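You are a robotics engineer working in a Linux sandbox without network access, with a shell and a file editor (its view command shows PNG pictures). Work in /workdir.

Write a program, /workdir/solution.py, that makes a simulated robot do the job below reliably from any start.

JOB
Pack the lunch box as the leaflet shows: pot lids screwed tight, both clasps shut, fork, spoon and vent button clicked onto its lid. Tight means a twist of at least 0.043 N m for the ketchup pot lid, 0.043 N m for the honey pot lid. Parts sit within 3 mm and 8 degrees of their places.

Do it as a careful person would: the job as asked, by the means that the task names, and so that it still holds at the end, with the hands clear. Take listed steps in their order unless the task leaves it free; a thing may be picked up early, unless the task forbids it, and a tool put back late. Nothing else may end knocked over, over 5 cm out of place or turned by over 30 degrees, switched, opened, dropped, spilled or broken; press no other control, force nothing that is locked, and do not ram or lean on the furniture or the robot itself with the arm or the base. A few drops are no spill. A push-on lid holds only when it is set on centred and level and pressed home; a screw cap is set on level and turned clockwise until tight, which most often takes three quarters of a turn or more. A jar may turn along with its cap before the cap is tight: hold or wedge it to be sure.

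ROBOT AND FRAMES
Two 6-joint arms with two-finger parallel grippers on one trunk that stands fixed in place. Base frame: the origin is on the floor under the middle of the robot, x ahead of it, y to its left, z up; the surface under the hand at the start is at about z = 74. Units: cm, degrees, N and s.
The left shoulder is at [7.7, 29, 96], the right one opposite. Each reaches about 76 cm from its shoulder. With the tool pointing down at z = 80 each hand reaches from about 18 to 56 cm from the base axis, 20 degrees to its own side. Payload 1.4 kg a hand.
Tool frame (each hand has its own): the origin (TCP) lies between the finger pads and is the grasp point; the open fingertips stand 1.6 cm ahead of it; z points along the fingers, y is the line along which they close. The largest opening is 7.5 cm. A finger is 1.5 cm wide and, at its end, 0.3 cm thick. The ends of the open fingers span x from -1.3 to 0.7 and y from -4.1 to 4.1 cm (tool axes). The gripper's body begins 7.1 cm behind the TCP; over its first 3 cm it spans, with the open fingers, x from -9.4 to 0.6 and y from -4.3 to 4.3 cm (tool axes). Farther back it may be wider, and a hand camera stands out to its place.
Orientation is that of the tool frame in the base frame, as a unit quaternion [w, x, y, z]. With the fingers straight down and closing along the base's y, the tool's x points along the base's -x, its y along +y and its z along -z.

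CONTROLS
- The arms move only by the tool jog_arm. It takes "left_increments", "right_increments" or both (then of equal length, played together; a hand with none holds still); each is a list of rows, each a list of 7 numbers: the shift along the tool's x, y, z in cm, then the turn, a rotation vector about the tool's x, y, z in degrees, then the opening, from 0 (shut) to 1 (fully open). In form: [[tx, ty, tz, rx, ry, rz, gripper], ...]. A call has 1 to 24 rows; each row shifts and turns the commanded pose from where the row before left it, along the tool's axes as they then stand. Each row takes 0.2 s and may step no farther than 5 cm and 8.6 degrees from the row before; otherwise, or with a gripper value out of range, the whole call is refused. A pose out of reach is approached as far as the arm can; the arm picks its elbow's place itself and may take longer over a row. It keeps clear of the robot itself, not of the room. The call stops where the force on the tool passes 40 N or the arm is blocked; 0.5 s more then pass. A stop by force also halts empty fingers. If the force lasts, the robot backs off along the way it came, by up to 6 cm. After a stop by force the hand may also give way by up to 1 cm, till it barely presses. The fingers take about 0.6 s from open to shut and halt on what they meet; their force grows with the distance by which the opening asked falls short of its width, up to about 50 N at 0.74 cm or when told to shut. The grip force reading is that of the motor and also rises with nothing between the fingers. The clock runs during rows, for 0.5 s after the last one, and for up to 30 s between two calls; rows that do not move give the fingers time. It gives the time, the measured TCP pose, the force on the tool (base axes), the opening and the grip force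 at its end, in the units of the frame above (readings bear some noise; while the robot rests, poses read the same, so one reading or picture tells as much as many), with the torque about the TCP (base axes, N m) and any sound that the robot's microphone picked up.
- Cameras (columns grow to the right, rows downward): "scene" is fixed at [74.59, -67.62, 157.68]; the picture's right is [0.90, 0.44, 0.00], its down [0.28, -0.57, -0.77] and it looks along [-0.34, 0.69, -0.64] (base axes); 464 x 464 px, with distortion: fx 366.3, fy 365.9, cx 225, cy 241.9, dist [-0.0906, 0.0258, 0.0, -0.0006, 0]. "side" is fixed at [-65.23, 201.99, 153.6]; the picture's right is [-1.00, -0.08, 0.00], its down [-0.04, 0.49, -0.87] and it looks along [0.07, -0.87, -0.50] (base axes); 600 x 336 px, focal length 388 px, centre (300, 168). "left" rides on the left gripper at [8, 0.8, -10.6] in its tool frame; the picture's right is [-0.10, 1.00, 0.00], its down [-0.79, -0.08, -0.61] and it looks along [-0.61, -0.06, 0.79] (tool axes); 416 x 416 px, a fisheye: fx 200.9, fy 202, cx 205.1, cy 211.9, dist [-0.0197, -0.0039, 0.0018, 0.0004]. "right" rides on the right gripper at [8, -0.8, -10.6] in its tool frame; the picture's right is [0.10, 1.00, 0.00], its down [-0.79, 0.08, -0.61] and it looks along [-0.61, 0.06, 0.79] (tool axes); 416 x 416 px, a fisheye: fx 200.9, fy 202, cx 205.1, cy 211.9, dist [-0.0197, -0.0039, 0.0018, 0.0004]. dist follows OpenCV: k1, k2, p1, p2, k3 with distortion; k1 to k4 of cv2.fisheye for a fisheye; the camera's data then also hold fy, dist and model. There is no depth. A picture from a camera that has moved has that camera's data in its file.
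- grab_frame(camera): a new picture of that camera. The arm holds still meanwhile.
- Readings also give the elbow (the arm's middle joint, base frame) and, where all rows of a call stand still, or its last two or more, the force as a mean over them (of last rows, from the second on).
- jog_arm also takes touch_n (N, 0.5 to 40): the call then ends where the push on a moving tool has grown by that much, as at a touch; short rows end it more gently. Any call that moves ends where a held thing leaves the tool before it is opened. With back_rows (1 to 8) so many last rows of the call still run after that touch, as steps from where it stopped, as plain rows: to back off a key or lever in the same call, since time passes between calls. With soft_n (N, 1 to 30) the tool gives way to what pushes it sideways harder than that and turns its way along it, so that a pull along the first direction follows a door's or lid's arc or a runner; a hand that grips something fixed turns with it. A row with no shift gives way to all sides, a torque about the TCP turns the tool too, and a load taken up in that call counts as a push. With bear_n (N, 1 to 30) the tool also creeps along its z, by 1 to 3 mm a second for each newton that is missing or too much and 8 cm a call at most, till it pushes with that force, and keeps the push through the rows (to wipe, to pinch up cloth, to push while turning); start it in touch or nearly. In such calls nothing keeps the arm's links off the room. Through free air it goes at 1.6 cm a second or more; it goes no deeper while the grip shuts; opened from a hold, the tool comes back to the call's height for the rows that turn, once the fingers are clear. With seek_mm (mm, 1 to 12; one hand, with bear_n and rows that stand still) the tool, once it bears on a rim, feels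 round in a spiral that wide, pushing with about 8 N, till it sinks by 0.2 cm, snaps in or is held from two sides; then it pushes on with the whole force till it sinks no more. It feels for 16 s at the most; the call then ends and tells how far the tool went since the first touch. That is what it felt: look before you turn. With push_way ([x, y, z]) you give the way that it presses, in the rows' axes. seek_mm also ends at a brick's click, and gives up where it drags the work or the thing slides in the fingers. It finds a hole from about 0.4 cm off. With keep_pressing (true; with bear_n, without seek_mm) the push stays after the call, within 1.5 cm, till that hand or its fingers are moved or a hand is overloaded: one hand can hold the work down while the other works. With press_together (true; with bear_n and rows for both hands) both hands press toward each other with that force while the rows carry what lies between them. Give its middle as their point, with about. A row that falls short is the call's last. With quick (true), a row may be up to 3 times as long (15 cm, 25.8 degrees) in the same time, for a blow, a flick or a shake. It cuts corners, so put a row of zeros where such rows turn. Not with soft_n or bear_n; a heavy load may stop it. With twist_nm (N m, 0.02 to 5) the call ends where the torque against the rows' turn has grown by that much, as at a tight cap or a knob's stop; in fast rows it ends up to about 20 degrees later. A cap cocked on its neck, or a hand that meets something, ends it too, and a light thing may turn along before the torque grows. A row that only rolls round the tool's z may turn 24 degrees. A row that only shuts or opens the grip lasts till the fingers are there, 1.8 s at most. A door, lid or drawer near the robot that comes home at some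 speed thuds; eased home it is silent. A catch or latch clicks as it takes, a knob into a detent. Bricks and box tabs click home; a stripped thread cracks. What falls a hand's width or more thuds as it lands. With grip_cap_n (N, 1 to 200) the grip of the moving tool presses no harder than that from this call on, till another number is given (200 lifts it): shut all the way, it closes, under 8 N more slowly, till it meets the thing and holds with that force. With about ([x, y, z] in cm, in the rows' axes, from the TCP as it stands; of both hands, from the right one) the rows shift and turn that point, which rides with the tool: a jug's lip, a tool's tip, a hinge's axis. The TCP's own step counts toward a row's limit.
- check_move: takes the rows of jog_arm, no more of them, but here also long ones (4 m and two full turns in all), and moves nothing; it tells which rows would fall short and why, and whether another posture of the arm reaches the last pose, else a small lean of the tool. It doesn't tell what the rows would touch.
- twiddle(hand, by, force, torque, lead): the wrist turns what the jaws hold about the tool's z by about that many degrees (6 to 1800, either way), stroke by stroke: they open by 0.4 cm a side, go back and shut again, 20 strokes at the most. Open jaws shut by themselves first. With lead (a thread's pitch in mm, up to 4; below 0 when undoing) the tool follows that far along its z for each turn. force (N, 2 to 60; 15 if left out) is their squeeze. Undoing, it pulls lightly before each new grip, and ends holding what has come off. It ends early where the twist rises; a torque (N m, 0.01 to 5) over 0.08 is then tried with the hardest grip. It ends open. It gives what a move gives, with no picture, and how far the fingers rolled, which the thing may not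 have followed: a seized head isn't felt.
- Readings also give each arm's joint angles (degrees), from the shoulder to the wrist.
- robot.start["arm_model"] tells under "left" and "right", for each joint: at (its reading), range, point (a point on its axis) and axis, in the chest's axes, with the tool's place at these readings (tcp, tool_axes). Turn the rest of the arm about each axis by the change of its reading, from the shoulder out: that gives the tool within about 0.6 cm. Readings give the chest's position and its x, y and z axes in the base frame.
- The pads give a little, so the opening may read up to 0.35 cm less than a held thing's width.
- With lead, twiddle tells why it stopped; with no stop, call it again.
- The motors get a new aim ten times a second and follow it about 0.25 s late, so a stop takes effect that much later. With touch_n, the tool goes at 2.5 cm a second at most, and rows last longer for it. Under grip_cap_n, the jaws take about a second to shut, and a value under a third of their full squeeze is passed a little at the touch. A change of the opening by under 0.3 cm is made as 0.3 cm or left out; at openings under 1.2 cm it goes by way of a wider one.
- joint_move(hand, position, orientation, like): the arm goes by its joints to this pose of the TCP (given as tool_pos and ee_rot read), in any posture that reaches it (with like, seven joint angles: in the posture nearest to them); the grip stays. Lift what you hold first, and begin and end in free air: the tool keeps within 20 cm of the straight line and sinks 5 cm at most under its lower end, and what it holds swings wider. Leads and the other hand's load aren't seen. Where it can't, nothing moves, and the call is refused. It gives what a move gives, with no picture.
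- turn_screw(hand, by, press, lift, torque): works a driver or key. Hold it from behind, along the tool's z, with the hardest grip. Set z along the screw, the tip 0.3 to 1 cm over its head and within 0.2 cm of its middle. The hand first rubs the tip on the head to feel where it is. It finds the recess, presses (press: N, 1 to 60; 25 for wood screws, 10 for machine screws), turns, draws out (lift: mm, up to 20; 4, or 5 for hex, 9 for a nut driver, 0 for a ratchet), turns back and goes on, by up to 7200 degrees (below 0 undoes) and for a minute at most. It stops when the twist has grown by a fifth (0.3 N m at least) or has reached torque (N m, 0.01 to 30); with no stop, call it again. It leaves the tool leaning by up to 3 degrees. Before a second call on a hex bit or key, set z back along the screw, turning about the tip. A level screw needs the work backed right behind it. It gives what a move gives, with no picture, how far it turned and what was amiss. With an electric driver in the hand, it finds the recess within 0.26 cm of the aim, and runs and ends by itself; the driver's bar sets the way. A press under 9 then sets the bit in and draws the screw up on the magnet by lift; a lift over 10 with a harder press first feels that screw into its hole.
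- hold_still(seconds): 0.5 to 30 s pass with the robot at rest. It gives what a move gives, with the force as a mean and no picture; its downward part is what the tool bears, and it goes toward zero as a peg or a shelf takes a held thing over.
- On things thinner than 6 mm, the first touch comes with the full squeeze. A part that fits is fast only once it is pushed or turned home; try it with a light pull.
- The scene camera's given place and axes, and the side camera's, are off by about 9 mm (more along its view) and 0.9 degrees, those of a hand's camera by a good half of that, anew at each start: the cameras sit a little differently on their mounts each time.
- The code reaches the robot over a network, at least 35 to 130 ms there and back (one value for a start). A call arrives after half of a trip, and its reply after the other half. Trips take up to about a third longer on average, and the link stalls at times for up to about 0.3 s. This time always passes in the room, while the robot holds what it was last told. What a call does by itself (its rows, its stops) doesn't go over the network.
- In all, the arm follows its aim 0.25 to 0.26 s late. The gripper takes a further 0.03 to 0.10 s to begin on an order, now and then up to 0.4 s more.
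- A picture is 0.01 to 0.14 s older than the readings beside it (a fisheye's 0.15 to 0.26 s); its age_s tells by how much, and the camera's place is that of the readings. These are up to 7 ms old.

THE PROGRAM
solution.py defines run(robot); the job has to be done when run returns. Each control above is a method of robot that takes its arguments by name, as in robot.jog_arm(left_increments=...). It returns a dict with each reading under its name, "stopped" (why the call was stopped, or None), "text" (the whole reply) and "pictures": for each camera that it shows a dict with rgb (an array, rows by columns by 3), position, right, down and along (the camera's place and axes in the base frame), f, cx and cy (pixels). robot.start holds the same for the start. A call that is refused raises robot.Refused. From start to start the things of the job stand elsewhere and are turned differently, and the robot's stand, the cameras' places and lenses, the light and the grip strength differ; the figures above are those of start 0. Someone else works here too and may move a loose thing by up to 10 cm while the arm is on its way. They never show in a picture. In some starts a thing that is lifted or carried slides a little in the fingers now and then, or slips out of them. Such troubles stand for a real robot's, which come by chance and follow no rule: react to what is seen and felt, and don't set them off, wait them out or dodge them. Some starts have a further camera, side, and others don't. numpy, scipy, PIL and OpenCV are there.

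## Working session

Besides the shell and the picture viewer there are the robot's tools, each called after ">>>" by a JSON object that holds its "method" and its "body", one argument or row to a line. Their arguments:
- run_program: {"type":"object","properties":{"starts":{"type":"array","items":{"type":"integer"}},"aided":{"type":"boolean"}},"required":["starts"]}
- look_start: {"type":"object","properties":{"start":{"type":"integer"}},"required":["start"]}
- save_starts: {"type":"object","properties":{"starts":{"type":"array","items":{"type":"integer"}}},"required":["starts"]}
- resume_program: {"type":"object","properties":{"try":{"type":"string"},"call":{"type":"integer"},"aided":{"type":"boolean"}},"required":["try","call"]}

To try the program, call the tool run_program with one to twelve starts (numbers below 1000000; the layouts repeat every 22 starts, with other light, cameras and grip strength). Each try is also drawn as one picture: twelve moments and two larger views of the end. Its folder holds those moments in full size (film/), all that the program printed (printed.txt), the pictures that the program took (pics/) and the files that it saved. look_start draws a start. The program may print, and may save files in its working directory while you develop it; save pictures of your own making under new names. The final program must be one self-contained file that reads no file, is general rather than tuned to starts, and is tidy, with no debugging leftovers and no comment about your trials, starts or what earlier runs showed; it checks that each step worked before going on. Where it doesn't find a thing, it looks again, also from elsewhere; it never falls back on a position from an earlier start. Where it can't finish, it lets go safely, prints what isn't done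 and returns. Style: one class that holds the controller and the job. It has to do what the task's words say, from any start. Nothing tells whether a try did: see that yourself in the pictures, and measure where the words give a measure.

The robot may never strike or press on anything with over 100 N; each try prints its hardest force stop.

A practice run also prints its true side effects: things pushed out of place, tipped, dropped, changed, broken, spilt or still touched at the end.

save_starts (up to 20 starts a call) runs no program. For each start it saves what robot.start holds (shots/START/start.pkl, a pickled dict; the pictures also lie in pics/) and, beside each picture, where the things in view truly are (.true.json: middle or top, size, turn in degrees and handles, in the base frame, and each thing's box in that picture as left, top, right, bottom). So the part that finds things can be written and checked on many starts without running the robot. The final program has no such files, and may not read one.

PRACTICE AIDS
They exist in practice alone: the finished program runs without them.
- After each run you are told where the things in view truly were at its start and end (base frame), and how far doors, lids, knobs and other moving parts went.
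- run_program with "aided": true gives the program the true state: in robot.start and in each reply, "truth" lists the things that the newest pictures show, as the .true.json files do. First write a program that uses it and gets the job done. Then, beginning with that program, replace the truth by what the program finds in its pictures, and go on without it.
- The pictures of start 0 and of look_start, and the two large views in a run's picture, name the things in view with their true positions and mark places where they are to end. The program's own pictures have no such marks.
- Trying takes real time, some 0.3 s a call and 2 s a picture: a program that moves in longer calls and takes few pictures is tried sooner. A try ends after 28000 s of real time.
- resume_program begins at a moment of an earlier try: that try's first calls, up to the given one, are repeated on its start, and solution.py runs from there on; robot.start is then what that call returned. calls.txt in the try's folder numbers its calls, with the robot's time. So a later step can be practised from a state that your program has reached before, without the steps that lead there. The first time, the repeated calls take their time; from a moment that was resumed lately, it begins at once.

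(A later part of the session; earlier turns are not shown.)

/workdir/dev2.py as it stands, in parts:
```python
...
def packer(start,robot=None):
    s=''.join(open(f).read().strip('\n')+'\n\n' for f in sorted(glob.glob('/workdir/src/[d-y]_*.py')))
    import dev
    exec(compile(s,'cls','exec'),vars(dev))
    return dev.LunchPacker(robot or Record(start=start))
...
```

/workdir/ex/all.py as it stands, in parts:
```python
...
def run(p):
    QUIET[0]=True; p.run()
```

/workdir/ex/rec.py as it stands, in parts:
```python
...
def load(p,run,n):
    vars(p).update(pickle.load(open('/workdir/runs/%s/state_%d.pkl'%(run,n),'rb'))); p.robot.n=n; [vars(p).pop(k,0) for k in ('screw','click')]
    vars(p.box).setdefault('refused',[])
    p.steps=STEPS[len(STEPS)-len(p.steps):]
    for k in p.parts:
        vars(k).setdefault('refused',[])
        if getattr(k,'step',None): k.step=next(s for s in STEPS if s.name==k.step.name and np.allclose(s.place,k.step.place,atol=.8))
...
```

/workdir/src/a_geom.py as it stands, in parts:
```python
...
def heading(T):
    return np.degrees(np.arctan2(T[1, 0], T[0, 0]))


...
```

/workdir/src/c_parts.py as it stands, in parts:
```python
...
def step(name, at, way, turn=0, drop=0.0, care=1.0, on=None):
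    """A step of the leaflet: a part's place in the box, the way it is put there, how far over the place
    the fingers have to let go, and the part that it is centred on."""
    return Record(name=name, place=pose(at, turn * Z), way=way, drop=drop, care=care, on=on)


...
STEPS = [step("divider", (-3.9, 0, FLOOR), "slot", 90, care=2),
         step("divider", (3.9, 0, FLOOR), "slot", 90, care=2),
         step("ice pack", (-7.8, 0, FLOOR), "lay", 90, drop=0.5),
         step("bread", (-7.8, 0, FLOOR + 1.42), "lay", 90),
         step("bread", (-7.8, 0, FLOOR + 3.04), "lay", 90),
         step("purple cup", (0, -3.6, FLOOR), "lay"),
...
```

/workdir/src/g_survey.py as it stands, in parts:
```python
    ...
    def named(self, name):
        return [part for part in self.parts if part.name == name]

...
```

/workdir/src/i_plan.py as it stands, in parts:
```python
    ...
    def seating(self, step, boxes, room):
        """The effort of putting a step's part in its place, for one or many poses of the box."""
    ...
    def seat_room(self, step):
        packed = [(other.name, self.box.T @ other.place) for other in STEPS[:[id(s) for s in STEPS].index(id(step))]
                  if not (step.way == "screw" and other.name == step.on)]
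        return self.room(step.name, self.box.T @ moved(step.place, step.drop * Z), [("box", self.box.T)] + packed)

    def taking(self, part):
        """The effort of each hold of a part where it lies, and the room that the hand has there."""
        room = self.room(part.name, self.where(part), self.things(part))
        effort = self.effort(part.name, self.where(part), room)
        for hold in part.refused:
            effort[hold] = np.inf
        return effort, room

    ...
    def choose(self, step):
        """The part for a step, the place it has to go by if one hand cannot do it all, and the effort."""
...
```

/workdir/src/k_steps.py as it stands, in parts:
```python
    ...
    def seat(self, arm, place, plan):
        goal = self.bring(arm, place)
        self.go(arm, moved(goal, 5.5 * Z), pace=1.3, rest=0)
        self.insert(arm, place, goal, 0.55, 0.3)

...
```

```bash
cd /workdir && cat src/c_parts.py src/e_see.py src/f_views.py; cat ex/rec.py ex/all.py build.py
```

```text
# ---------------------------------------------------------------- the gripper

CAMERA_AT = np.array([8.0, 0.8, -10.6])
MOUNT_SPREAD = np.array([0.4, 0.4, 0.5, 0.3, 0.3, 0.3])
POSE_NOISE = np.array([0.04, 0.04, 0.04, 0.12, 0.12, 0.12])
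WIDEST, TIP = 7.5, 1.6
FINGER_TIP = [(0.65, 0, TIP), (0.65, 0.27, TIP), (-0.38, 0, TIP), (-0.38, 0.15, TIP)]
FINGER_KINK = [(0.65, 0, -1.04), (0.65, 0.72, -1.04), (-1.2, 0, 0.93), (-1.2, 0.15, 0.93)]
FINGER_ROOT = [(0.65, 0.28, -5), (0.65, 2.34, -5), (-6.35, 0.28, -5), (-6.35, 0.5, -5)]
FINGER_BASE = [(x, y, z) for x in (0.9, -8) for y in (0.2, 3.1) for z in (-4.7, -7)]
HAND_BALLS = np.array([(7.9, 0, -11.9, 1.9), (-3.2, 0, -5.85, 6.3), (-6.6, 0, -7.4, 6.2), (-2, 0, -0.3, 4.2),
                       (-2.6, 0, -20.2, 4.7)])  # middles and radii
PALM = solid(slab((10.4, 9.4, 10), (-4.2, 0, -11.3)), alike="dark")


def nominal_mount(hand):
    """The hand camera's pose in the tool frame, as built."""
    s = SIDE[hand]
    return pose(CAMERA_AT * (1, s, 1), rot((90 + 5.6 * s) * Z) @ rot(-37.75 * X))


@lru_cache(maxsize=200)
def gripper(width):
    parts = ((FINGER_TIP + FINGER_KINK, "dark"), (FINGER_KINK + FINGER_ROOT, "dark"), (FINGER_BASE, None))
    return [solid((np.array(points) + (0, width / 2 + 0.01, 0)) * (1, s, 1), colour, "dark")
            for s in (1, -1) for points, colour in parts] + [PALM]


@lru_cache(maxsize=200)
def gripper_points(width):
    """Points on the fingers' backs, the hand's body and its camera."""
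    z = np.linspace(TIP, -5, 15)
    thickness, back = np.interp(z, (-5, -1.04, TIP), (2.34, 0.72, 0.27)), np.interp(z, (-5, 0.93, TIP), (-7.2, -1.2, -0.38))
    finger = np.concatenate([np.c_[x, side * thickness, z] for side, count in ((1, 5), (0, 2))
                             for x in np.linspace(back, 0.65, count)] + [np.array(FINGER_BASE) * (1, 0.8, 1)])
    finger += (0, width / 2, 0)
    body = [(x, y, -7.1) for x in np.linspace(-9.4, 0.6, 5) for y in np.linspace(-4.5, 4.5, 5)]
    camera = [(x, y, z) for x, z in ((6, -10), (8, -9.3), (10.8, -10.2)) for y in (-2.5, 0, 2.5)]
    return np.concatenate([finger, finger * (1, -1, 1), body, camera])


def pinching(point, axes):
    """The tool pose whose fingertips close on a point, the lowest of them level with it."""
    low = (np.array(FINGER_TIP + FINGER_KINK) @ axes.T)[:, 2].min()
    middle = axes @ (-0.1, 0, 1.1)
    return pose(np.subtract(point, (*middle[:2], low)), axes)


# ---------------------------------------------------------------- the lunch box and its parts
# Each part's origin lies under its middle and its x runs lengthwise; the box's x points to the rings.

TABLE, MAT, MAT_SIZE = 74.0, 74.8, np.array([73.6, 34.1])
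FLOOR, RIB_TOP = 0.4, 4.3  # the latter over the floor
HINGE, CLASP_OPEN, CLASP_SHUT = np.array([12.15, 0, 3.94]), -6.0, 90.0
LID_TOP = 1.1


def block(colour, size, corner=0.0, edge=0.0, at=(0, 0, 0), alike=None):
    return solid(slab(size, np.add(at, size[2] / 2 * Z), corner, edge), colour, alike)


def disc(colour, radius, height, edge, at=(0, 0, 0), alike=None, stretch=1.0):
    rim = [(radius - edge * (1 - np.cos(a)), edge * (1 - np.sin(a))) for a in np.radians([0, 45, 90])]
    return solid(lathe(rim + [(r, height - z) for r, z in rim], at, stretch), colour, alike)


def pot(colour, alike=None):
    return [disc(colour, 2.02, 2.75, 0.1, alike=alike), disc(colour, 1.85, 0.9, 0.1, 2.47 * Z, alike)]


def cup(colour):
    return [solid(lathe([(2.19, 0), (2.82, 2.56), (2.8, 2.6)]), colour)]


def fork_head(start, end, half, thickness, at):
    neck = [(x, s * y, z) for x, y in ((start, 0.48), (3.2, half), (3.4, half))
            for s in (1, -1) for z in (0, thickness)]
    return [solid(np.add(neck, at), "orange")] + [
        block("orange", (end - 3.2, 0.42, thickness), at=np.add(at, (end / 2 + 1.6, k * (half - 0.21), 0)))
        for k in (-1, 0, 1)]


def clasp_frame(end, angle):
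    """The frame of the clasp at one end of the box (1 or -1), raised by this angle."""
    return pose(turn=(90 - 90 * end) * Z) @ pose(HINGE, -angle * Y)


@lru_cache(maxsize=200)
def clasp(end, angle):
    return [solid(carry(clasp_frame(end, angle), slab(size, at)), "orange")
            for size, at in (((2.97, 5.92, 0.32), (1.4, 0, 0)), ((0.32, 5.92, 1.16), (2.73, 0, 0.42)))]


def prism(size, corner=0.0, at=(0, 0), wall=None):
    """An upright obstacle; with a wall's thickness it is hollow."""
    return Record(size=np.array(size), corner=corner, at=np.array([*at, 0]), wall=wall)


def kind(size, period, bodies, width, tips, squeeze, alongs=(0,), prisms=None, shut=0.0):
    """A kind of part.  It looks the same after a turn by `period` (0 if round).  It is held over `width`
    at one of the places `alongs`, with the fingertips `tips` above its foot and a force of `squeeze` at most;
    on soft things the fingers close no farther than `shut`."""
    corner = size[0] / 2 if period == 0 else min(size[1] / 2, 0.6)
    return Record(size=np.array(size), corner=corner, period=period, bodies=bodies, colour=bodies[0].colour, width=width,
                  tips=tips, squeeze=squeeze, shut=shut, alongs=alongs, prisms=prisms or [prism(size, corner)])


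ROBOT_FRONT = 16.8  # of the beam that carries the arms
ROBOT_BODY = block(None, (30, 82, 6), at=(ROBOT_FRONT - 15, 0, 80.2))
BOX_SHELL = solid(np.r_[slab((23.5, 14.97, 1), 5.1 * Z, 0.87, 0.08), slab((23.19, 14.66, 2), Z, 0.87, 0.33)], "teal")
BOX_LUGS = [block(None, (0.9, 8.2, 1.0), at=(12.1 * end, 0, 3.45)) for end in (1, -1)]
BOX_WALLS = [block(None, size, at=np.multiply(at, side)) for side in (1, -1)
             for size, at in (((23.3, 0.3, 5.6), (0, 7.33, 0)), ((0.3, 14.8, 5.6), (11.6, 0, 0)))]
BOX_RIBS = [block(None, (1.15, 0.6, 4.7), at=(x, y, 0)) for x in (-3.9, 3.9) for y in (-6.9, 6.9)]
LID_BODIES = [
    block("green", (23.7, 15.2, 0.06), 1.0, at=(LID_TOP - 0.06) * Z),
    block("teal", (7.95, 1.31, 2.1), 0.3, 0.3, 0.75 * Z),
    disc("teal", 0.385, 0.72, 0.03, (-8.03, 0, LID_TOP)),
    disc("purple", 1.365, 0.02, 0.005, (3.62, -4.425, LID_TOP), stretch=1.525),
    *fork_head(1.4, 5.85, 1.1, 0.02, (0, 4.425, LID_TOP)),
    *[block("teal", (0.76, 0.3, 0.58), 0.06, 0.06, (x, y + side, LID_TOP))
      for x in (-4.71, 0.71) for y in (-4.425, 4.425) for side in (-0.873, 0.873)]]
LID_PLATE = block("green", (23.7, 15.2, 0.6), 1.0, at=(LID_TOP - 0.6) * Z)
BUTTON_BODIES = [solid(lathe([(1.08, 1.12), (1.04, 1.25), (0.92, 1.32)]), "white"),
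                 solid(lathe([(1.04, 0), (1.06, 1.2)]), "white", "shade")]
TOMATO = solid(lathe([(1.47 * np.sin(a), 1.39 * (1 - np.cos(a))) for a in np.radians(np.arange(7.5, 180, 15))]), "red")

BOX_PRISMS = [prism((23.2, 14.67, 5.6), 0.72, wall=0.3), prism((23, 14.5, FLOOR)),
              *[prism((3.4, 8.2, 4.8), at=(13.45 * end, 0)) for end in (1, -1)],
              *[prism((1.15, 0.6, 4.7), at=(x, y)) for x in (-3.9, 3.9) for y in (-6.9, 6.9)]]
LID_PRISMS = [prism((23.7, 15.2, LID_TOP), 1.0), prism((7.95, 1.31, 2.85)), prism((0.8, 0.8, 1.8), 0.4, (-8.03, 0)),
              *[prism((0.76, 2.05, 1.7), at=(x, y)) for x in (-4.71, 0.71) for y in (-4.425, 4.425)]]
CUP_PRISMS = [prism((5.2, 5.2, 2.6), 2.6, wall=0.42)]
CUP_TAPER = 13.5

KINDS = {
    "box": kind((29.5, 15.0, 5.6), 360, [BOX_SHELL], 0.7, 3.2, 30, (0, -7.8, 7.8), BOX_PRISMS),
    "rack": kind((10.4, 6.6, 1.7), 180, [block(None, (10.2, 6.2, 1.6))], 0, 0, 0),
    "divider": kind((14.2, 0.4, 4.5), 180, [block("green", (14.2, 0.4, 4.5))], 0.4, 2.4, 30, (0, -2, 2)),
    "ice pack": kind((12.5, 4.2, 1.4), 180, [block("blue", (12.5, 4.15, 1.42), 0.5, 0.45)], 4.2, 0.6, 20,
                     (0, -1.5, 1.5, -3.5, 3.5)),
    "bread": kind((9.7, 3.5, 1.65), 180, [block("yellow", (9.6, 3.48, 1.65), 0.7, 0.3)], 3.5, 0.3, 4, shut=3.1),
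    "purple cup": kind((5.6, 5.6, 2.6), 0, cup("purple"), 0.6, 1.1, 200, prisms=CUP_PRISMS, shut=0.3),
    "pink cup": kind((5.6, 5.6, 2.6), 0, cup("pink"), 0.6, 1.1, 200, prisms=CUP_PRISMS, shut=0.3),
    "cheese": kind((3.4, 3.4, 2.0), 0, [disc("cream", 1.68, 2.0, 0.42, alike="yellow")], 3.35, 1.2, 4, shut=3.12),
    "tomato": kind((3.0, 3.0, 2.8), 0, [TOMATO], 2.9, 1.2, 4, shut=2.73),
    "honey pot": kind((4.1, 4.1, 3.4), 0, pot("amber", "yellow"), 4.05, 1.6, 15),
    "ketchup pot": kind((4.1, 4.1, 3.4), 0, pot("red"), 4.05, 1.6, 15),
    "honey pot lid": kind((4.3, 4.3, 1.2), 0, [disc("yellow", 2.14, 1.2, 0.08)], 4.3, 0.45, 20),
    "ketchup pot lid": kind((4.3, 4.3, 1.2), 0, [disc("red", 2.14, 1.2, 0.08)], 4.3, 0.45, 20),
    "box lid": kind((23.7, 15.2, 2.85), 360, LID_BODIES, 1.3, 1.45, 45, (0, -2, 2), LID_PRISMS),
    "vent button": kind((2.2, 2.2, 1.3), 0, BUTTON_BODIES, 2.1, 0.3, 30),
    "spoon": kind((11.4, 2.6, 1.1), 360, [block("purple", (7.35, 1.2, 1.12), 0.25, 0.25, -2.02 * X),
                                          disc("purple", 1.31, 0.28, 0.03, (3.64, 0, 0.03), stretch=1.56)],
                  1.2, 0.25, 35, (-2.05,)),
    "fork": kind((11.4, 2.1, 1.1), 360, [block("orange", (7.35, 1.22, 1.12), 0.25, 0.25, -2.02 * X),
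                                         *fork_head(1.45, 5.65, 1.04, 0.25, 0.03 * Z)], 1.2, 0.25, 35, (-2.05,))}


@lru_cache(maxsize=None)
def squashed(name, side):
    """The shapes that a kind may take between the fingers; a cup gives toward the side that it is held by."""
    shares = {"bread": (1, 0.93, 0.86, 0.79), "cup": (1, 0.92, 0.84, 0.76, 0.68)}.get(name.split()[-1], ())
    pivot = 2.3 * side * Y
    return [[solid((body.points - pivot) * (1, share, 1) + pivot, body.colour) for body in KINDS[name].bodies]
            for share in shares] or [KINDS[name].bodies]


def thing(name, T, rating=0.0):
    """A thing on the table.  Once it is in the box, `packed` is its pose there; `refused` lists the holds of it
    that the robot does not allow."""
    return Record(name=name, T=T, rating=rating, packed=None, step=None, refused=[])


def step(name, at, way, turn=0, drop=0.0, care=1.0, on=None):
    """A step of the leaflet: a part's place in the box, the way it is put there, how far over the place
    the fingers have to let go, and the part that it is centred on."""
    return Record(name=name, place=pose(at, turn * Z), way=way, drop=drop, care=care, on=on)


LID_FOOT = 5.15
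STEPS = [step("divider", (-3.9, 0, FLOOR), "slot", 90, care=2),
         step("divider", (3.9, 0, FLOOR), "slot", 90, care=2),
         step("ice pack", (-7.8, 0, FLOOR), "lay", 90, drop=0.5),
         step("bread", (-7.8, 0, FLOOR + 1.42), "lay", 90),
         step("bread", (-7.8, 0, FLOOR + 3.04), "lay", 90),
         step("purple cup", (0, -3.6, FLOOR), "lay"),
         step("pink cup", (0, 3.6, FLOOR), "lay"),
         step("cheese", (0, -3.6, FLOOR + 0.4), "lay", drop=0.9, on="purple cup"),
         step("tomato", (0, 3.6, FLOOR + 0.4), "lay", drop=0.3, on="pink cup"),
         step("honey pot", (7.8, -3.6, FLOOR), "seat", care=1.5),
         step("ketchup pot", (7.8, 3.6, FLOOR), "seat", care=1.5),
         step("honey pot lid", (7.8, -3.6, FLOOR + 2.5), "screw", care=2, on="honey pot"),
         step("ketchup pot lid", (7.8, 3.6, FLOOR + 2.5), "screw", care=2, on="ketchup pot"),
         step("box lid", (0, 0, LID_FOOT), "cover", care=2),
         step("vent button", (-8.03, 0, LID_FOOT + LID_TOP), "click", care=2),
         step("spoon", (0.05, -4.425, LID_FOOT + LID_TOP), "click", care=2),
         step("fork", (0.05, 4.425, LID_FOOT + LID_TOP), "click", care=2)]
TURN_STEP, HOVER, THREAD = 15, 5.0, 0.3
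DITHER = 0.09 * np.array([(0, 0, 0), (0, 0, 0), (1, 1, 0), (-1, -1, 0), (1, -1, 0), (-1, 1, 0)])
PARKING, HANDING_OVER, HOPELESS = 2.5, 3.5, 100  # what one more move, or a part left out, costs in planning


@lru_cache(maxsize=None)
def holds(name):
    """The ways to hold a kind: grips (tool poses in the part's frame) with their awkwardness, the turns
    that leave the part looking the same, and the tool pose for each grip under each turn.
    Grips that are not square to the part serve only to fetch it nearer."""
    part = KINDS[name]
    frames = [(pose((along, 0, 0), flip * Z), abs(along - part.alongs[0]) / 2)
              for along in part.alongs for flip in ((0, 180) if part.period == 360 else (0,))]
    if name.endswith("cup"):
        frames = [(pose((-0.2, side * 1.93, 0), -side * CUP_TAPER * X), 0) for side in (1, -1)]
    if name == "box":
        frames = [(moved(T, side * 7.33 * Y), cost) for T, cost in frames for side in (1, -1)]
    middle = pose((part.tips + 0.3) * Z)
    slants = [(roll, skew) for skew in ((0, 30, -30) if part.period and part.size[0] < 13 else (0,))
              for roll in ((0,) if name in ("box", "divider") else (0, 13, -13))]
    grips, costs, skews, square = zip(*[
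        (T @ middle @ pose(turn=skew * Z) @ pose(turn=roll * X) @ inv(middle)
         @ pinching(part.tips * Z, tool_axes(0, pitch)),
         cost + (pitch / (20 if pitch > 0 else 12)) ** 2 + abs(roll) / 4 + abs(skew) / 4, skew, roll == skew == 0)
        for roll, skew in slants for T, cost in frames
        for pitch in range(21 if skew else 0 if roll else -21, 36, 7)])
    turns = np.array([pose(turn=angle * Z) for angle in range(0, 360, part.period or TURN_STEP)])
    tools = turns @ np.array(grips)[:, None]
    spans = part.width / np.cos(np.radians(skews)) + 1.5 * np.abs(np.tan(np.radians(skews)))
    hands = np.array([gripper_points(round(span + 0.2, 1)) for span in spans])
    return Record(grips=grips, costs=np.array(costs), skews=skews, spans=spans, square=np.array(square),
                  turns=turns, tools=tools, points=carry_all(tools, hands[:, None]).astype(np.float32))


def berth(tools):
    """How far the hand stays from the space that the robot keeps free round its beam and its shoulders."""
    ahead, across, height = np.moveaxis(carry_all(tools, HAND_BALLS[:, :3]), -1, 0)
    beam = np.stack([ahead - 16.5, np.abs(across) - 43.3, height - 85.5], -1)
    shoulder = np.stack([np.hypot(ahead - 6, np.abs(across) - 30) - 5.5, height - 103], -1)
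    return (np.minimum(norm(np.maximum(beam, 0)), norm(np.maximum(shoulder, 0))) - HAND_BALLS[:, 3]).min(-1)


def own_body(view):
    """What the robot itself hides in a view."""
    return [(body, view.tool) for body in gripper(round(view.width, 1))] + [(ROBOT_BODY, np.eye(4))]


def footprint(name):
    """Points that, each widened by the kind's corner, cover its footprint."""
    half = KINDS[name].size[:2] / 2 - KINDS[name].corner
    return np.array([(x, y, 0) for x in np.linspace(-half[0], half[0], int(half[0] + 1.9))
                     for y in np.linspace(-half[1], half[1], int(half[1] + 1.9))])


def carry_all(poses, points):
    return points @ np.swapaxes(poses[..., :3, :3], -1, -2) + poses[..., None, :3, 3]


def rounded_distance(points, size, corner):
    """How far points lie outside a rounded rectangle about the origin; below zero inside it."""
    beyond = np.abs(points[..., :2]) - np.asarray(size)[:2] / 2 + corner
    return norm(np.maximum(beyond, 0)) + np.minimum(beyond.max(-1), 0) - corner


def beside(name, points):
    """How far points in a part's own frame lie beside its footprint."""
    if name == "mat":
        return rounded_distance(points, MAT_SIZE, 1.0)
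    return rounded_distance(points, KINDS[name].size, KINDS[name].corner)


@lru_cache(maxsize=None)
def sole(name):
    """Points of the face that a kind stands on."""
    grid = np.mgrid[-12:12.1:0.25, -8:8.1:0.25, :1].reshape(3, -1).T
    inside = -beside(name, grid) - {"purple cup": 0.6, "pink cup": 0.6, "tomato": 1.2}.get(name, 0.1)
    return grid[(inside >= 0) & (inside < 0.3) | (inside >= 0) & (grid % 1 == 0).all(1)]


def candidates(name, votes, angles):
    """Yields the poses at which a map shows a footprint with nothing around it, the best first."""
    half = int(norm((MAT_SIZE if name == "mat" else KINDS[name].size)[:2]) / 2 / MAP_CELL) + 7
    grid = (np.indices((2 * half + 1,) * 2).transpose(1, 2, 0) - half) * MAP_CELL
    best, headings = np.zeros(MAP_SHAPE, np.float32), np.zeros(MAP_SHAPE)
    for angle in angles:
        away = beside(name, grid @ rot(angle * Z)[:2, :2])
        inside, band = (away < 0) & (away > -2), (away > 0.2) & (away < 1.4)
        score = cv2.filter2D(votes, -1, np.float32(inside / inside.sum() - band / band.sum()))
        headings[score > best], best = angle, np.maximum(best, score)
    while best.max() > 0.12:
        cell = np.unravel_index(np.argmax(best), MAP_SHAPE)
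        yield pose((*cell_places(cell), MAT), headings[cell] * Z)
        cv2.circle(best, tuple(map(int, cell[::-1])), 10, 0, -1)


def overlaps(part, name, T):
    """Whether a thing of this kind at T would lie where the part does."""
    return min(beside(part.name, (inv(part.T) @ T)[:3, 3]), beside(name, (inv(T) @ part.T)[:3, 3])) < 0.5


def spacing(name, poses, things):
    """How far a kind's footprint stays from all the things, at one or many poses."""
    points = carry_all(poses, footprint(name))
    return np.min([beside(other, carry(inv(T), points)).min(-1) for other, T in things], 0) - KINDS[name].corner
    # ------------------------------------------------------------ seeing

    def look(self, arm):
        picture = self.robot.grab_frame(camera=arm.hand)["pictures"][arm.hand]
        view = make_view(picture, np.eye(4), arm.gains)
        view.held = arm.held and (arm.held.name, arm.held.in_hand)
        view.arm, view.q, view.way, view.width = arm, arm.q.copy(), arm.way.copy(), arm.width
        return self.placed(view)

    def placed(self, view):
        """Gives a view its camera's pose, by the present calibration."""
        view.tool = true_tool(view.arm.hand, view.q, view.way, self.errors(view.arm))
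        view.T = view.tool @ view.arm.mount
        view.blockers = own_body(view)
        if view.held:
            view.blockers += [(body, view.tool @ view.held[1]) for body in KINDS[view.held[0]].bodies]
        return view

    def fit_mount(self, arm, views):
        """Finds how the camera sits on the hand from where it sees the fingers."""
        built = nominal_mount(arm.hand)
        lever = shifted_origin(-built[:3, 3])
        sights = [(Record(**{**vars(view), "T": built, "blockers": []}), gripper(round(view.width, 1)))
                  for view in views]
        found = fit(sights, np.eye(4), lever @ np.diag(MOUNT_SPREAD ** 2) @ lever.T, (16, 10, 6, 4, 3, 2, 2))
        arm.mount = inv(found.T) @ built
        return found

    def box_doubt(self, view):
        """How the unknowns shift the box in a view, and how far off it may therefore be seen."""
        lever = shifted_origin(self.box.T[:3, 3] - view.tool[:3, 3])
        slope = np.zeros((6, len(self.doubt)))
        slope[:, view.arm.slots] = -lever @ error_slopes(view.arm.hand, view.q, view.way)
        slope[:, -6:] = np.eye(6)
        return slope, slope @ self.doubt @ slope.T + lever @ np.diag(POSE_NOISE ** 2) @ lever.T

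    def learn(self, view, found):
        """Lets a fit of the box improve both the arm's calibration and the box's pose."""
        slope, spread = self.box_doubt(view)
        gain = self.doubt @ slope.T @ np.linalg.inv(spread)
        step = gain @ gap(found.T, self.box.T)
        self.doubt -= gain @ (spread - found.cov) @ gain.T
        self.state += step[:-6]
        self.box.T = nudged(self.box.T, step[-6:])
    def over(self, arm, point, turn=0.0, pitch=0.0):
        """Tool axes above a point, turned and pitched from the way the arm reaches out to it."""
        return tool_axes(np.degrees(np.arctan2(point[1] - 30 * SIDE[arm.hand], point[0] - 6)) + turn, pitch)

    def within_reach(self, arm, T, elbow=26):
        """T, drawn back toward the shoulder as far as the arm needs."""
        inward = unit(np.r_[(6, 30 * SIDE[arm.hand]) - T[:2, 3], 0])
        for back in np.arange(0, 40, 1.0):
            q = self.joints(arm, moved(T, back * inward), 2)
            if q is not None and q[2] > elbow:
                return moved(T, back * inward)
        raise RuntimeError("a place is out of reach")

    def vantage(self, arm, point, distance, turn=0.0, pitch=10.0):
        """A tool pose from which the camera sees the point clear of the fingers."""
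        axes = self.over(arm, point, turn, pitch)
        return self.within_reach(arm, pose(point - axes @ (CAMERA_AT + distance * unit(Z - 0.25 * X)), axes), 45)

    def home(self, arm):
        return pose((25, 38 * SIDE[arm.hand], 99), tool_axes(0, 0))

    def retire(self, arm):
        if not arm.home:
            self.travel(arm, self.home(arm))
            arm.home = True

    def use(self, arm):
        """Clears the table of the other arm."""
        self.retire(self.arms[arm is self.arms[0]])
        arm.home = False
import pickle,os,time,traceback
np.set_printoptions(precision=2,suppress=True,linewidth=200)
class Rec:
    """records calls for offline use"""
    def __init__(s,robot): s._r=robot; s.start=robot.start; s.Refused=robot.Refused; s.n=0; s.f=open('calls.pkl','wb'); s.truth=robot.start.get('truth'); pickle.dump(('start',{},robot.start),s.f)
    def __getattr__(s,name):
        def call(**k):
            t=time.time(); r=getattr(s._r,name)(**k); s.n+=1; r['wall']=(t,time.time()-t)
            if r.get('truth'): s.truth=r['truth']
            snd=[l for l in r.get('text','').split('\n') if 'sound' in l.lower() or 'click' in l.lower() or 'thud' in l.lower() or 'out of reach' in l]
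            if snd or r.get('stopped'): open('log.txt','a').write('#%d !! %s %s\n'%(s.n,snd,(r.get('stopped') or '')[:110]))
            pickle.dump((name,k,{a:b for a,b in r.items() if a!='pictures'}),s.f); s.f.flush(); return r
        return call
QUIET=[False]
def _fmt(a):
    if isinstance(a,np.ndarray): return '['+' '.join('%.2f'%x if abs(x)<10 else '%.1f'%x for x in a.ravel()).replace(' 0.',' .').replace('-0.','-.')+']'
    return '%.2f'%a if isinstance(a,(float,np.floating)) else str(a)
def note(self,*a,view=None,part=None):
    line='#%d '%self.robot.n+' '.join(map(_fmt,a))
    open('log.txt','a').write(line+'\n')
    if not QUIET[0]: print(line)
    if view is not None:
        pic=dict(view.picture); pic['rgb']=cv2.imencode('.png',pic['rgb'])[1]
        with open('views.pkl','ab') as f: pickle.dump(dict(n=self.robot.n,line=line,pic=pic,T=view.T,tool=view.tool,width=view.width,gains=view.arm.gains,part=part,things=self.things() if self.mat is not None else None,held=view.held),f)
LunchPacker.note=note
def save(p,tag=''):
    pickle.dump({k:v for k,v in vars(p).items() if k not in('robot','found','reply')},open('state_%d.pkl'%p.robot.n,'wb')); open('log.txt','a').write('#%d SAVED %s\n'%(p.robot.n,tag))
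    if not QUIET[0]: print('#%d saved'%p.robot.n,tag)
def load(p,run,n):
    vars(p).update(pickle.load(open('/workdir/runs/%s/state_%d.pkl'%(run,n),'rb'))); p.robot.n=n; [vars(p).pop(k,0) for k in ('screw','click')]
    vars(p.box).setdefault('refused',[])
    p.steps=STEPS[len(STEPS)-len(p.steps):]
    for k in p.parts:
        vars(k).setdefault('refused',[])
        if getattr(k,'step',None): k.step=next(s for s in STEPS if s.name==k.step.name and np.allclose(s.place,k.step.place,atol=.8))
def true_local(p,name):
    """pose of a thing in the box frame, by the truth"""
    name={'purple cup':'purple','pink cup':'pink','box lid':'box lid'}.get(name,name); tr=p.robot.truth or []; b=[t for t in tr if t['name']=='lunch box']
    if not b: return 'no truth'
    B=pose(np.subtract(b[0]['centre'],(0,0,2.8)),b[0]['yaw']*Z)
    return [np.r_[carry(inv(B),t['centre'])[:2],t['foot_top_z'][0]-B[2,3],wrapped(t['yaw']-b[0]['yaw']),t['tilt']] for t in tr if name in t['name'] and ('lid' in name or 'lid' not in t['name']) and norm(carry(inv(B),t['centre'])[:2])<13]
def where(e): return ' < '.join('%s:%d'%(x.name,x.lineno) for x in traceback.extract_tb(e.__traceback__)[::-1][:5])
def guarded(f):
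    def run(robot):
        robot=Rec(robot); p=LunchPacker(robot); t=time.time()
        try: f(p)
        except Exception as e:
            tb=traceback.extract_tb(e.__traceback__); open('log.txt','a').write('#%d EXC %r %s\n'%(robot.n,e,' < '.join('%s:%d'%(x.name,x.lineno) for x in tb[::-1][:6]))); print('EXC',repr(e)[:100])
        import resource; open('log.txt','a').write('wall %.0f cpu %.0f mem %d\n'%(time.time()-t,time.process_time(),resource.getrusage(0).ru_maxrss/1e3))
    return run
@guarded
def run(p):
    QUIET[0]=True; p.run()
#!/usr/bin/env python3
import sys,glob
s='\n\n'.join(open(f).read().strip('\n')+'\n' for f in sorted(glob.glob('/workdir/src/[a-d]_*.py')))
s+=''.join('\n'+open(f).read().strip('\n')+'\n' for f in sorted(glob.glob('/workdir/src/[e-y]_*.py')))
s+='\n\n'+'\n\n'.join(open(f).read() for f in (['/workdir/ex/rec.py']+sys.argv[1:] if sys.argv[1:] else ['/workdir/src/z_run.py']))
open('/workdir/solution.py','w').write(s); compile(s,'solution.py','exec'); print(len(s.splitlines()),'lines')
```

```bash
cd /workdir && cp -r src src_ctx11_start && cat ll.py lg.py t_end.py | head -60 && python3 ll.py 040_start13 0 200 | cut -c1-200 | tail -40
```

```text
"""ll.py RUN_START a b [regex]: log lines between calls"""
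import sys,re
d=sys.argv[1]; d='%03d_start%s'%(int(d.split('_')[0]),d.split('_')[1]); a,b=int(sys.argv[2]),int(sys.argv[3])
for l in open(f'/workdir/runs/{d}/log.txt'):
    m=re.match(r'#(\d+)',l)
    if m and a<=int(m[1])<=b and (re.search(sys.argv[4],l) if len(sys.argv)>4 else 'again' not in l): print(re.sub(r'np.float32\((\d+\.\d\d)\d*\)',r'\1',l.rstrip())[:170])
"""lg.py RUNNO [all]: one line per start with troubles and ends"""
import sys,glob,re
for d in sorted(glob.glob(f'/workdir/runs/{int(sys.argv[1]):03d}_start*'),key=lambda d:int(d.split('start')[1])):
    try: L=open(d+'/log.txt').read().split('\n')
    except OSError: print(d,'no log'); continue
    sv=[l for l in L if 'SAVED' in l]; print('==',d.split('/')[-1],sv[-1] if sv else '',L[-2] if L[-2].startswith('wall') else 'running '+L[-2][:30])
    for l in L:
        m=re.match(r'(#\d+) END (.*?) ([\d.]+) \[(.*?)\](.*)',l)
        if m and float(m[3])>=1 or re.search('TROUBLE|EXC|!!|nobox|missing',l) and 'heard: click' not in l: print('  ',l[:210])
"""END estimates against truth, by kind"""
import sys,glob,re,numpy as np
from solution import STEPS
out={}
for r in sys.argv[1:]:
  if not r.isdigit(): continue
  for d in sorted(glob.glob(f'/workdir/runs/{int(r):03d}_start*')):
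    for l in open(d+'/log.txt'):
        m=re.match(r'#(\d+) END (.*?) ([\d.]+) \[(.*?)\](.*)',l)
        if not m: continue
        e=np.array(m[4].split(),float); tr=[np.array(t.split(),float) for t in re.findall(r'\[(.*?)\]',m[5])]
        if not tr: continue
        st=[s for s in STEPS if s.name==m[2]]
        t=max(tr,key=lambda t:t[2]+.01*t[0]); s=min(st,key=lambda s:np.linalg.norm(s.place[:3,3]-t[:3])); o=t[:3]-s.place[:3,3]
        out.setdefault(m[2],[]).append((d.split('start')[1]+'#'+m[1],e,o,t))
for k,v in out.items():
    T=np.array([x[2] for x in v]); E=np.array([x[1][:3] for x in v])-T
    print('%-15s n=%d true mean %s sd %s max %.2f | est err mean %s sd %s'%(k,len(v),T.mean(0).round(2),T.std(0).round(2),np.hypot(*T[:,:2].T).max(),E.mean(0).round(2),E.std(0).round(2)))
    if 'v' in sys.argv:
      for n,e,o,t in v:
        if np.hypot(*o[:2])>.2 or np.hypot(*(e[:2]-o[:2]))>.2 or t[4]>2 or abs(o[2])>.15: print('     ',n,'est',e,'true',o.round(2),t[3:])Traceback (most recent call last):
  File "/workdir/ll.py", line 4, in <module>
    for l in open(f'/workdir/runs/{d}/log.txt'):
             ~~~~^^^^^^^^^^^^^^^^^^^^^^^^^^^^^^
FileNotFoundError: [Errno 2] No such file or directory: '/workdir/runs/040_startstart13/log.txt'
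```

```bash
cd /workdir && cat t_p2.py vv.py; ls runs/040_start13 runs/040_start2 | tr '\n' ' '
```

```text
from dev2 import *
import dev
def state(s):
    p=packer(pickle.load(open(f'shots/{s}/start.pkl','rb'))); vars(p).update(pickle.load(open(f'v/st{s}.pkl','rb'))); type(p).note=lambda *a,**k:None
    for k in p.parts+[p.box]: k.step=None; k.refused=[]
    return p
if __name__=='__main__':
 for s in map(int,sys.argv[1:]):
    p=state(s); t=time.time(); tr=[]; type(p).note=lambda self,*a:tr.append('%.0f/%.0f'%a[-2:]); B=p.workplace(); t1=time.time()-t; o=[]
    for k,sp in p.parking(B):
        o.append('%s %.0f'%(k.name[:5],sp.cost))
        if sp.cost<np.inf: k.T=sp.T
    pl=p.plan(p.box,p.effort('box',B,p.room('box',B,p.things(p.box)))); o.append('box %s%.1f'%(pl.arm.hand[0],pl.cost)); b0=p.box.T; p.box.T=B; o.append('|')
    for st in dev.STEPS:
        k,sp,c=p.choose(st); k.step=st; k.packed=st.place
        if sp or c>3.5: o.append('%s%s%.0f'%(''.join(w[:2 if i==0 else 1] for i,w in enumerate(st.name.split())),'>' if sp else ':',c))
    print(s,'%.0f,%.0f>%.0f,%.0f,%.0f'%(*b0[:2,3],*B[:2,3],heading(B)),' '.join(o),'t%.0f'%t1,' '.join(tr[:4]),len(tr))
"""vv.py RUN n.. : views noted at these call numbers, with the models drawn"""
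from dev2 import *
run=sys.argv[1]; want=[int(a) for a in sys.argv[2:] if a.isdigit()]; Z_=[float(a[1:]) for a in sys.argv[2:] if a[0]=='z']; f=open(f'runs/{run}/views.pkl','rb'); ims=[]
while True:
    try: d=pickle.load(f)
    except EOFError: break
    if d['n'] not in want: continue
    d['pic']['rgb']=cv2.imdecode(d['pic']['rgb'],1); v=make_view(d['pic'],d['T'],d['gains']); v.blockers=[(b,d['tool']) for b in gripper(round(d['width'],1))]
    it=[(KINDS[d['part'][0]].bodies,d['part'][1])] if d['part'] else []
    if Z_: im=zoom(v,carry(d['part'][1],.5*Z),Z_[0],items=it if 'raw' not in sys.argv else [],n=400)
    else: im=cv2.resize(draw(v,it+[([BOX_SHELL],d['things'][0][1])],2),(500,500),interpolation=cv2.INTER_AREA)
    ims.append(label(im,d['line'][:28]))
sheet(ims,min(len(ims),4 if Z_ else 3))
runs/040_start13: calls.pkl calls.txt film film.png log.txt pics printed.txt solution.py state_131.pkl state_169.pkl state_204.pkl state_399.pkl state_65.pkl views.pkl  runs/040_start2: calls.pkl calls.txt film film.png log.txt pics printed.txt solution.py state_1232.pkl state_135.pkl state_171.pkl state_203.pkl state_240.pkl state_261.pkl state_283.pkl state_360.pkl state_549.pkl state_569.pkl state_592.pkl state_616.pkl state_654.pkl state_66.pkl state_727.pkl state_788.pkl state_954.pkl views.pkl 
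```

```bash
cd /workdir && python3 ll.py 40_13 60 260 'PLAN|TROUBLE|GOAL|workpl|refused|SAVED|box at|found|missing' | cut -c1-160 | head -50
```

```text
#65 found divider [50.2 -14.3 75.4] 0.69
#65 found divider [49.8 -18.7 75.4] 0.71
#65 found ice pack [45.7 -28.2 74.8] 1.05
#65 found bread [28.2 -22.7 74.8] 0.67
#65 found bread [27.0 -30.4 74.6] 0.71
#65 found purple cup [59.9 -30.4 74.5] 0.90
#65 found pink cup [25.1 -11.9 74.7] 1.01
#65 found cheese [24.8 4.72 74.7] 0.82
#65 found tomato [37.5 -12.5 74.8] 1.01
#65 found honey pot [42.4 23.7 74.7] 0.87
#65 found ketchup pot [29.1 14.0 74.7] 0.86
#65 found honey pot lid [28.7 40.9 74.8] 0.91
#65 found ketchup pot lid [22.8 30.1 74.5] 0.80
#65 found box lid [46.9 41.1 74.6] 0.87
#65 found vent button [22.3 19.5 74.0] 0.79
#65 found spoon [37.0 -1.01 74.7] 1.00
#65 found fork [36.9 13.9 74.9] 0.83
#65 SAVED survey
#65 workplace [40.0 2.00] -102.00 35.72 35.24
#65 GOAL [40.0 2.00] -102.00
#65 PLAN spoon left 0.08 0.00 1.50
#83 PLAN fork left 0.09 0.00 1.50
#101 PLAN tomato right 0.01 0.00 1.50
#119 PLAN box left 0.66 14.00 1.50
#131 box at [0.20 .43 -.00 .01 -.01 1.35]
#131 SAVED box
#131 PLAN divider right 1.73 14.00 1.50
#169 SAVED divider
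#169 PLAN divider right 0.33 7.00 1.50
#204 SAVED ice pack
#204 TROUBLE the ice pack is out of reach allowed_plan:1705 < approach:1711 < pick:1728 < fetch:1831 < pack:1844
#207 TROUBLE the ice pack is out of reach allowed_plan:1705 < approach:1711 < pick:1728 < fetch:1831 < pack:1844
#255 found bread [26.9 -30.6 75.0] 0.74
#255 TROUBLE the ice pack is out of reach allowed_plan:1705 < approach:1711 < pick:1728 < fetch:1831 < pack:1844
```

View /workdir/runs/040_start13/film.png

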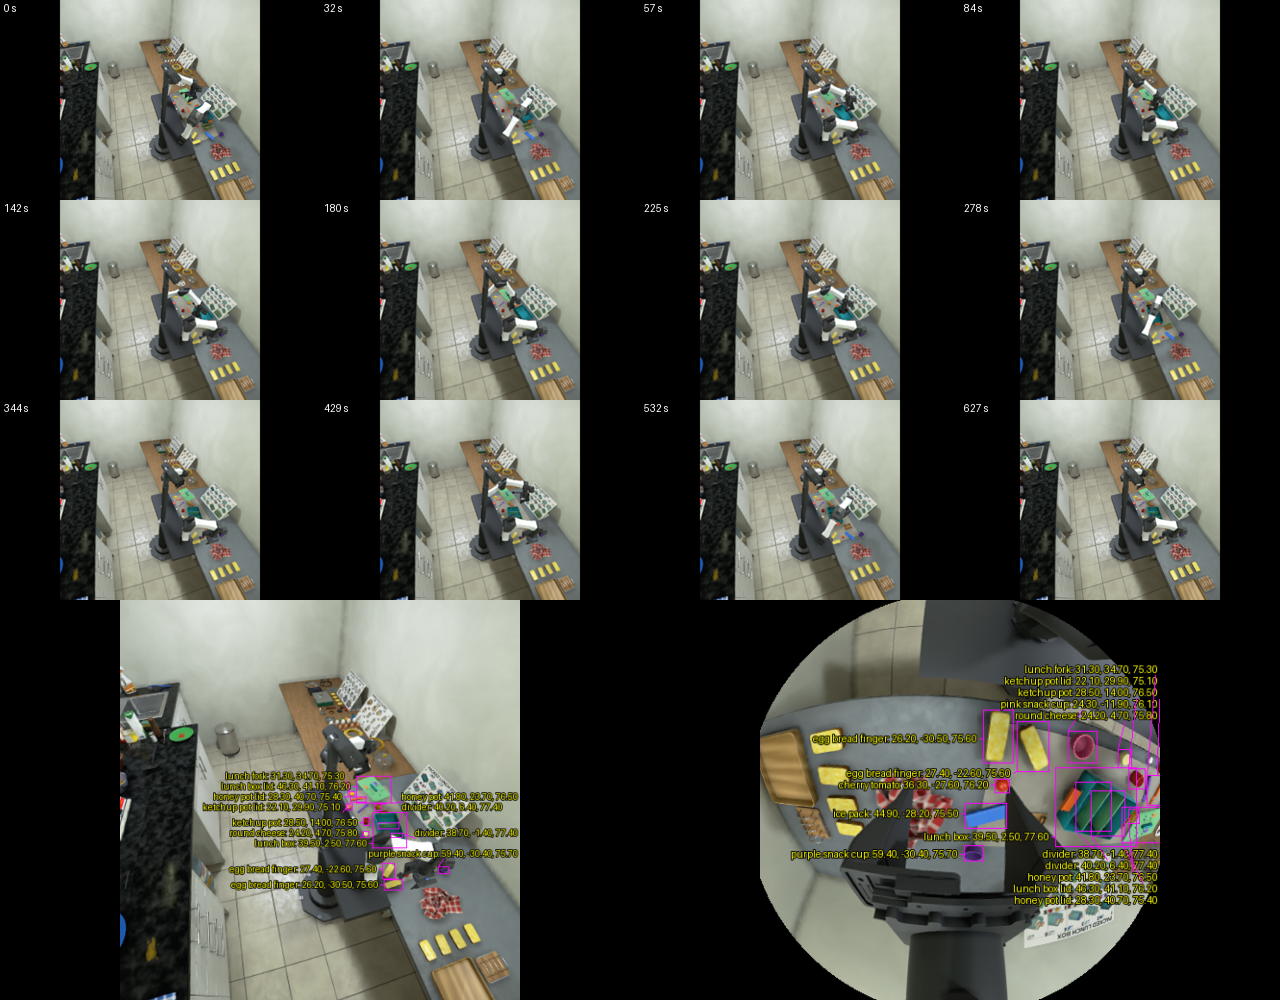

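```bash
cd /workdir && cat dev2.py | head -40; ./build.py ex/all.py; cat > t_pl.py <<'E'
"""t_pl.py RUN n : planning at a saved state"""
from dev2 import *
import dev
def st(run,n):
    s=int(run.split('start')[1]); p=packer(pickle.load(open(f'shots/{s%22}/start.pkl','rb'))); vars(p).update(pickle.load(open(f'runs/{run}/state_{n}.pkl','rb'))); type(p).note=lambda *a,**k:None
    p.steps=dev.STEPS[len(dev.STEPS)-len(p.steps):]
    for k in p.parts:
        if getattr(k,'step',None): k.step=next(s for s in dev.STEPS if s.name==k.step.name and np.allclose(s.place,k.step.place,atol=.8))
    return p
if __name__=='__main__':
    p=st(sys.argv[1],sys.argv[2]); step=p.steps[0]; part=p.named(step.name)[0]
    room=p.seat_room(step); seat=p.seating(step,p.box.T,room); tk,rm=p.taking(part)
    print(step.name,'seat',seat.min((1,2)),'room',room.max(),'take',tk.min((1,2)),rm.max()); print(p.choose(step)[1:], p.box.T[:3,3],heading(p.box.T),part.T[:3,3],heading(part.T))
    print(np.sort(room.ravel())[::-1][:10]); print([(k.name,k.packed[:3,3].round(2)) for k in p.parts if k.packed is not None])
E
python3 t_pl.py 040_start13 204
```

```text
from dev import *
NEEDED=[s.name for s in STEPS]
def packer(start,robot=None):
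    s=''.join(open(f).read().strip('\n')+'\n\n' for f in sorted(glob.glob('/workdir/src/[d-y]_*.py')))
    import dev
    exec(compile(s,'cls','exec'),vars(dev))
    return dev.LunchPacker(robot or Record(start=start))
def logviews(p,run,s):
    L=pickle.load(open(f'{run}/log.pkl','rb')); st=pickle.load(open(f'shots/{s}/start.pkl','rb')); cmd={h:toolpose(st,h) for h in SIDE}; out=[]
    for e in L:
        if e[0]=='jog':
            for r in e[2]: cmd[e[1]]=cmd[e[1]]@pose(r[:3],r[3:6])
        elif e[0]=='pic' and e[1] in SIDE:
            arm=p.arms[list(SIDE).index(e[1])]; p.read(e[3]); arm.aim=inverse(e[1],cmd[e[1]])
            if arm.aim is None or np.abs(arm.aim-arm.q).max()>3: arm.aim=arm.q
            p.robot=Record(grab_frame=lambda camera:e[2]); out.append(p.look(arm))
    return out
def unpack(d):
    v=make_view(d['pic'],d['T']); v.tool=d['tool']; v.width=d['width']; v.blockers=[(b,v.tool) for b in gripper(round(v.width,1))]; return v
def zoom(v,P,size,sc=8,items=(),pts=(),gam=.8,n=420):
    """a pinhole picture looking at P, upright, `size` cm wide"""
    e=v.T[:3,3]; f=unit(np.array(P,float)-e); r=unit(np.cross(f,Z)); d=np.cross(f,r); k=size/n
    i,j=np.meshgrid(np.arange(n)-n/2,np.arange(n)-n/2); G=np.array(P)+i[...,None]*k*r+j[...,None]*k*d
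    im=cv2.remap(v.picture['rgb'].astype(np.float32),project(v,G).astype(np.float32),None,cv2.INTER_LANCZOS4); im=np.ascontiguousarray((255*(im/255).clip(0,1)**gam).astype(np.uint8)[...,::-1])
    D=norm(np.array(P)-e)
    def px(Q): Q=np.array(Q,float)-e; return np.c_[Q@r,Q@d]/(Q@f)[:,None]*D/k+n/2
    for bodies,T in items:
        l=outline(v,bodies,T,spacing=1.5)
        if l is None: continue
        ee,w=find_edges(v,l,2)
        for p,a,b in zip(px(l.points),ee,w): cv2.circle(im,tuple(np.int32(p*16)),16,(255,255,255) if b>.5 and abs(a)<1 else (0,0,0),-1,cv2.LINE_AA,4)
    for Q in pts:
        for p in px(Q): cv2.circle(im,tuple(np.int32(p*16)),20,(0,255,255),-1,cv2.LINE_AA,4)
    return im
def loadcalls(run):
    f=open(f'{run}/calls.pkl','rb'); out=[]
    while True:
        try: out.append(pickle.load(f))
        except EOFError: return out
def runpic(run,n,cam):
2197 lines
ice pack seat [0.63  inf] room 0.26714291572571225 take [inf 0.1] 1.5
(None, np.float64(inf)) [40.16  2.51 74.79] -100.69731857719157 [ 45.74 -28.25  74.8 ] 114.76018850029674
[0.27 0.27 0.27 0.27 0.27 0.27 0.27 0.27 0.27 0.27]
[('divider', array([3.9, 0. , 0.4])), ('divider', array([-3.9,  0. ,  0.4]))]
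```

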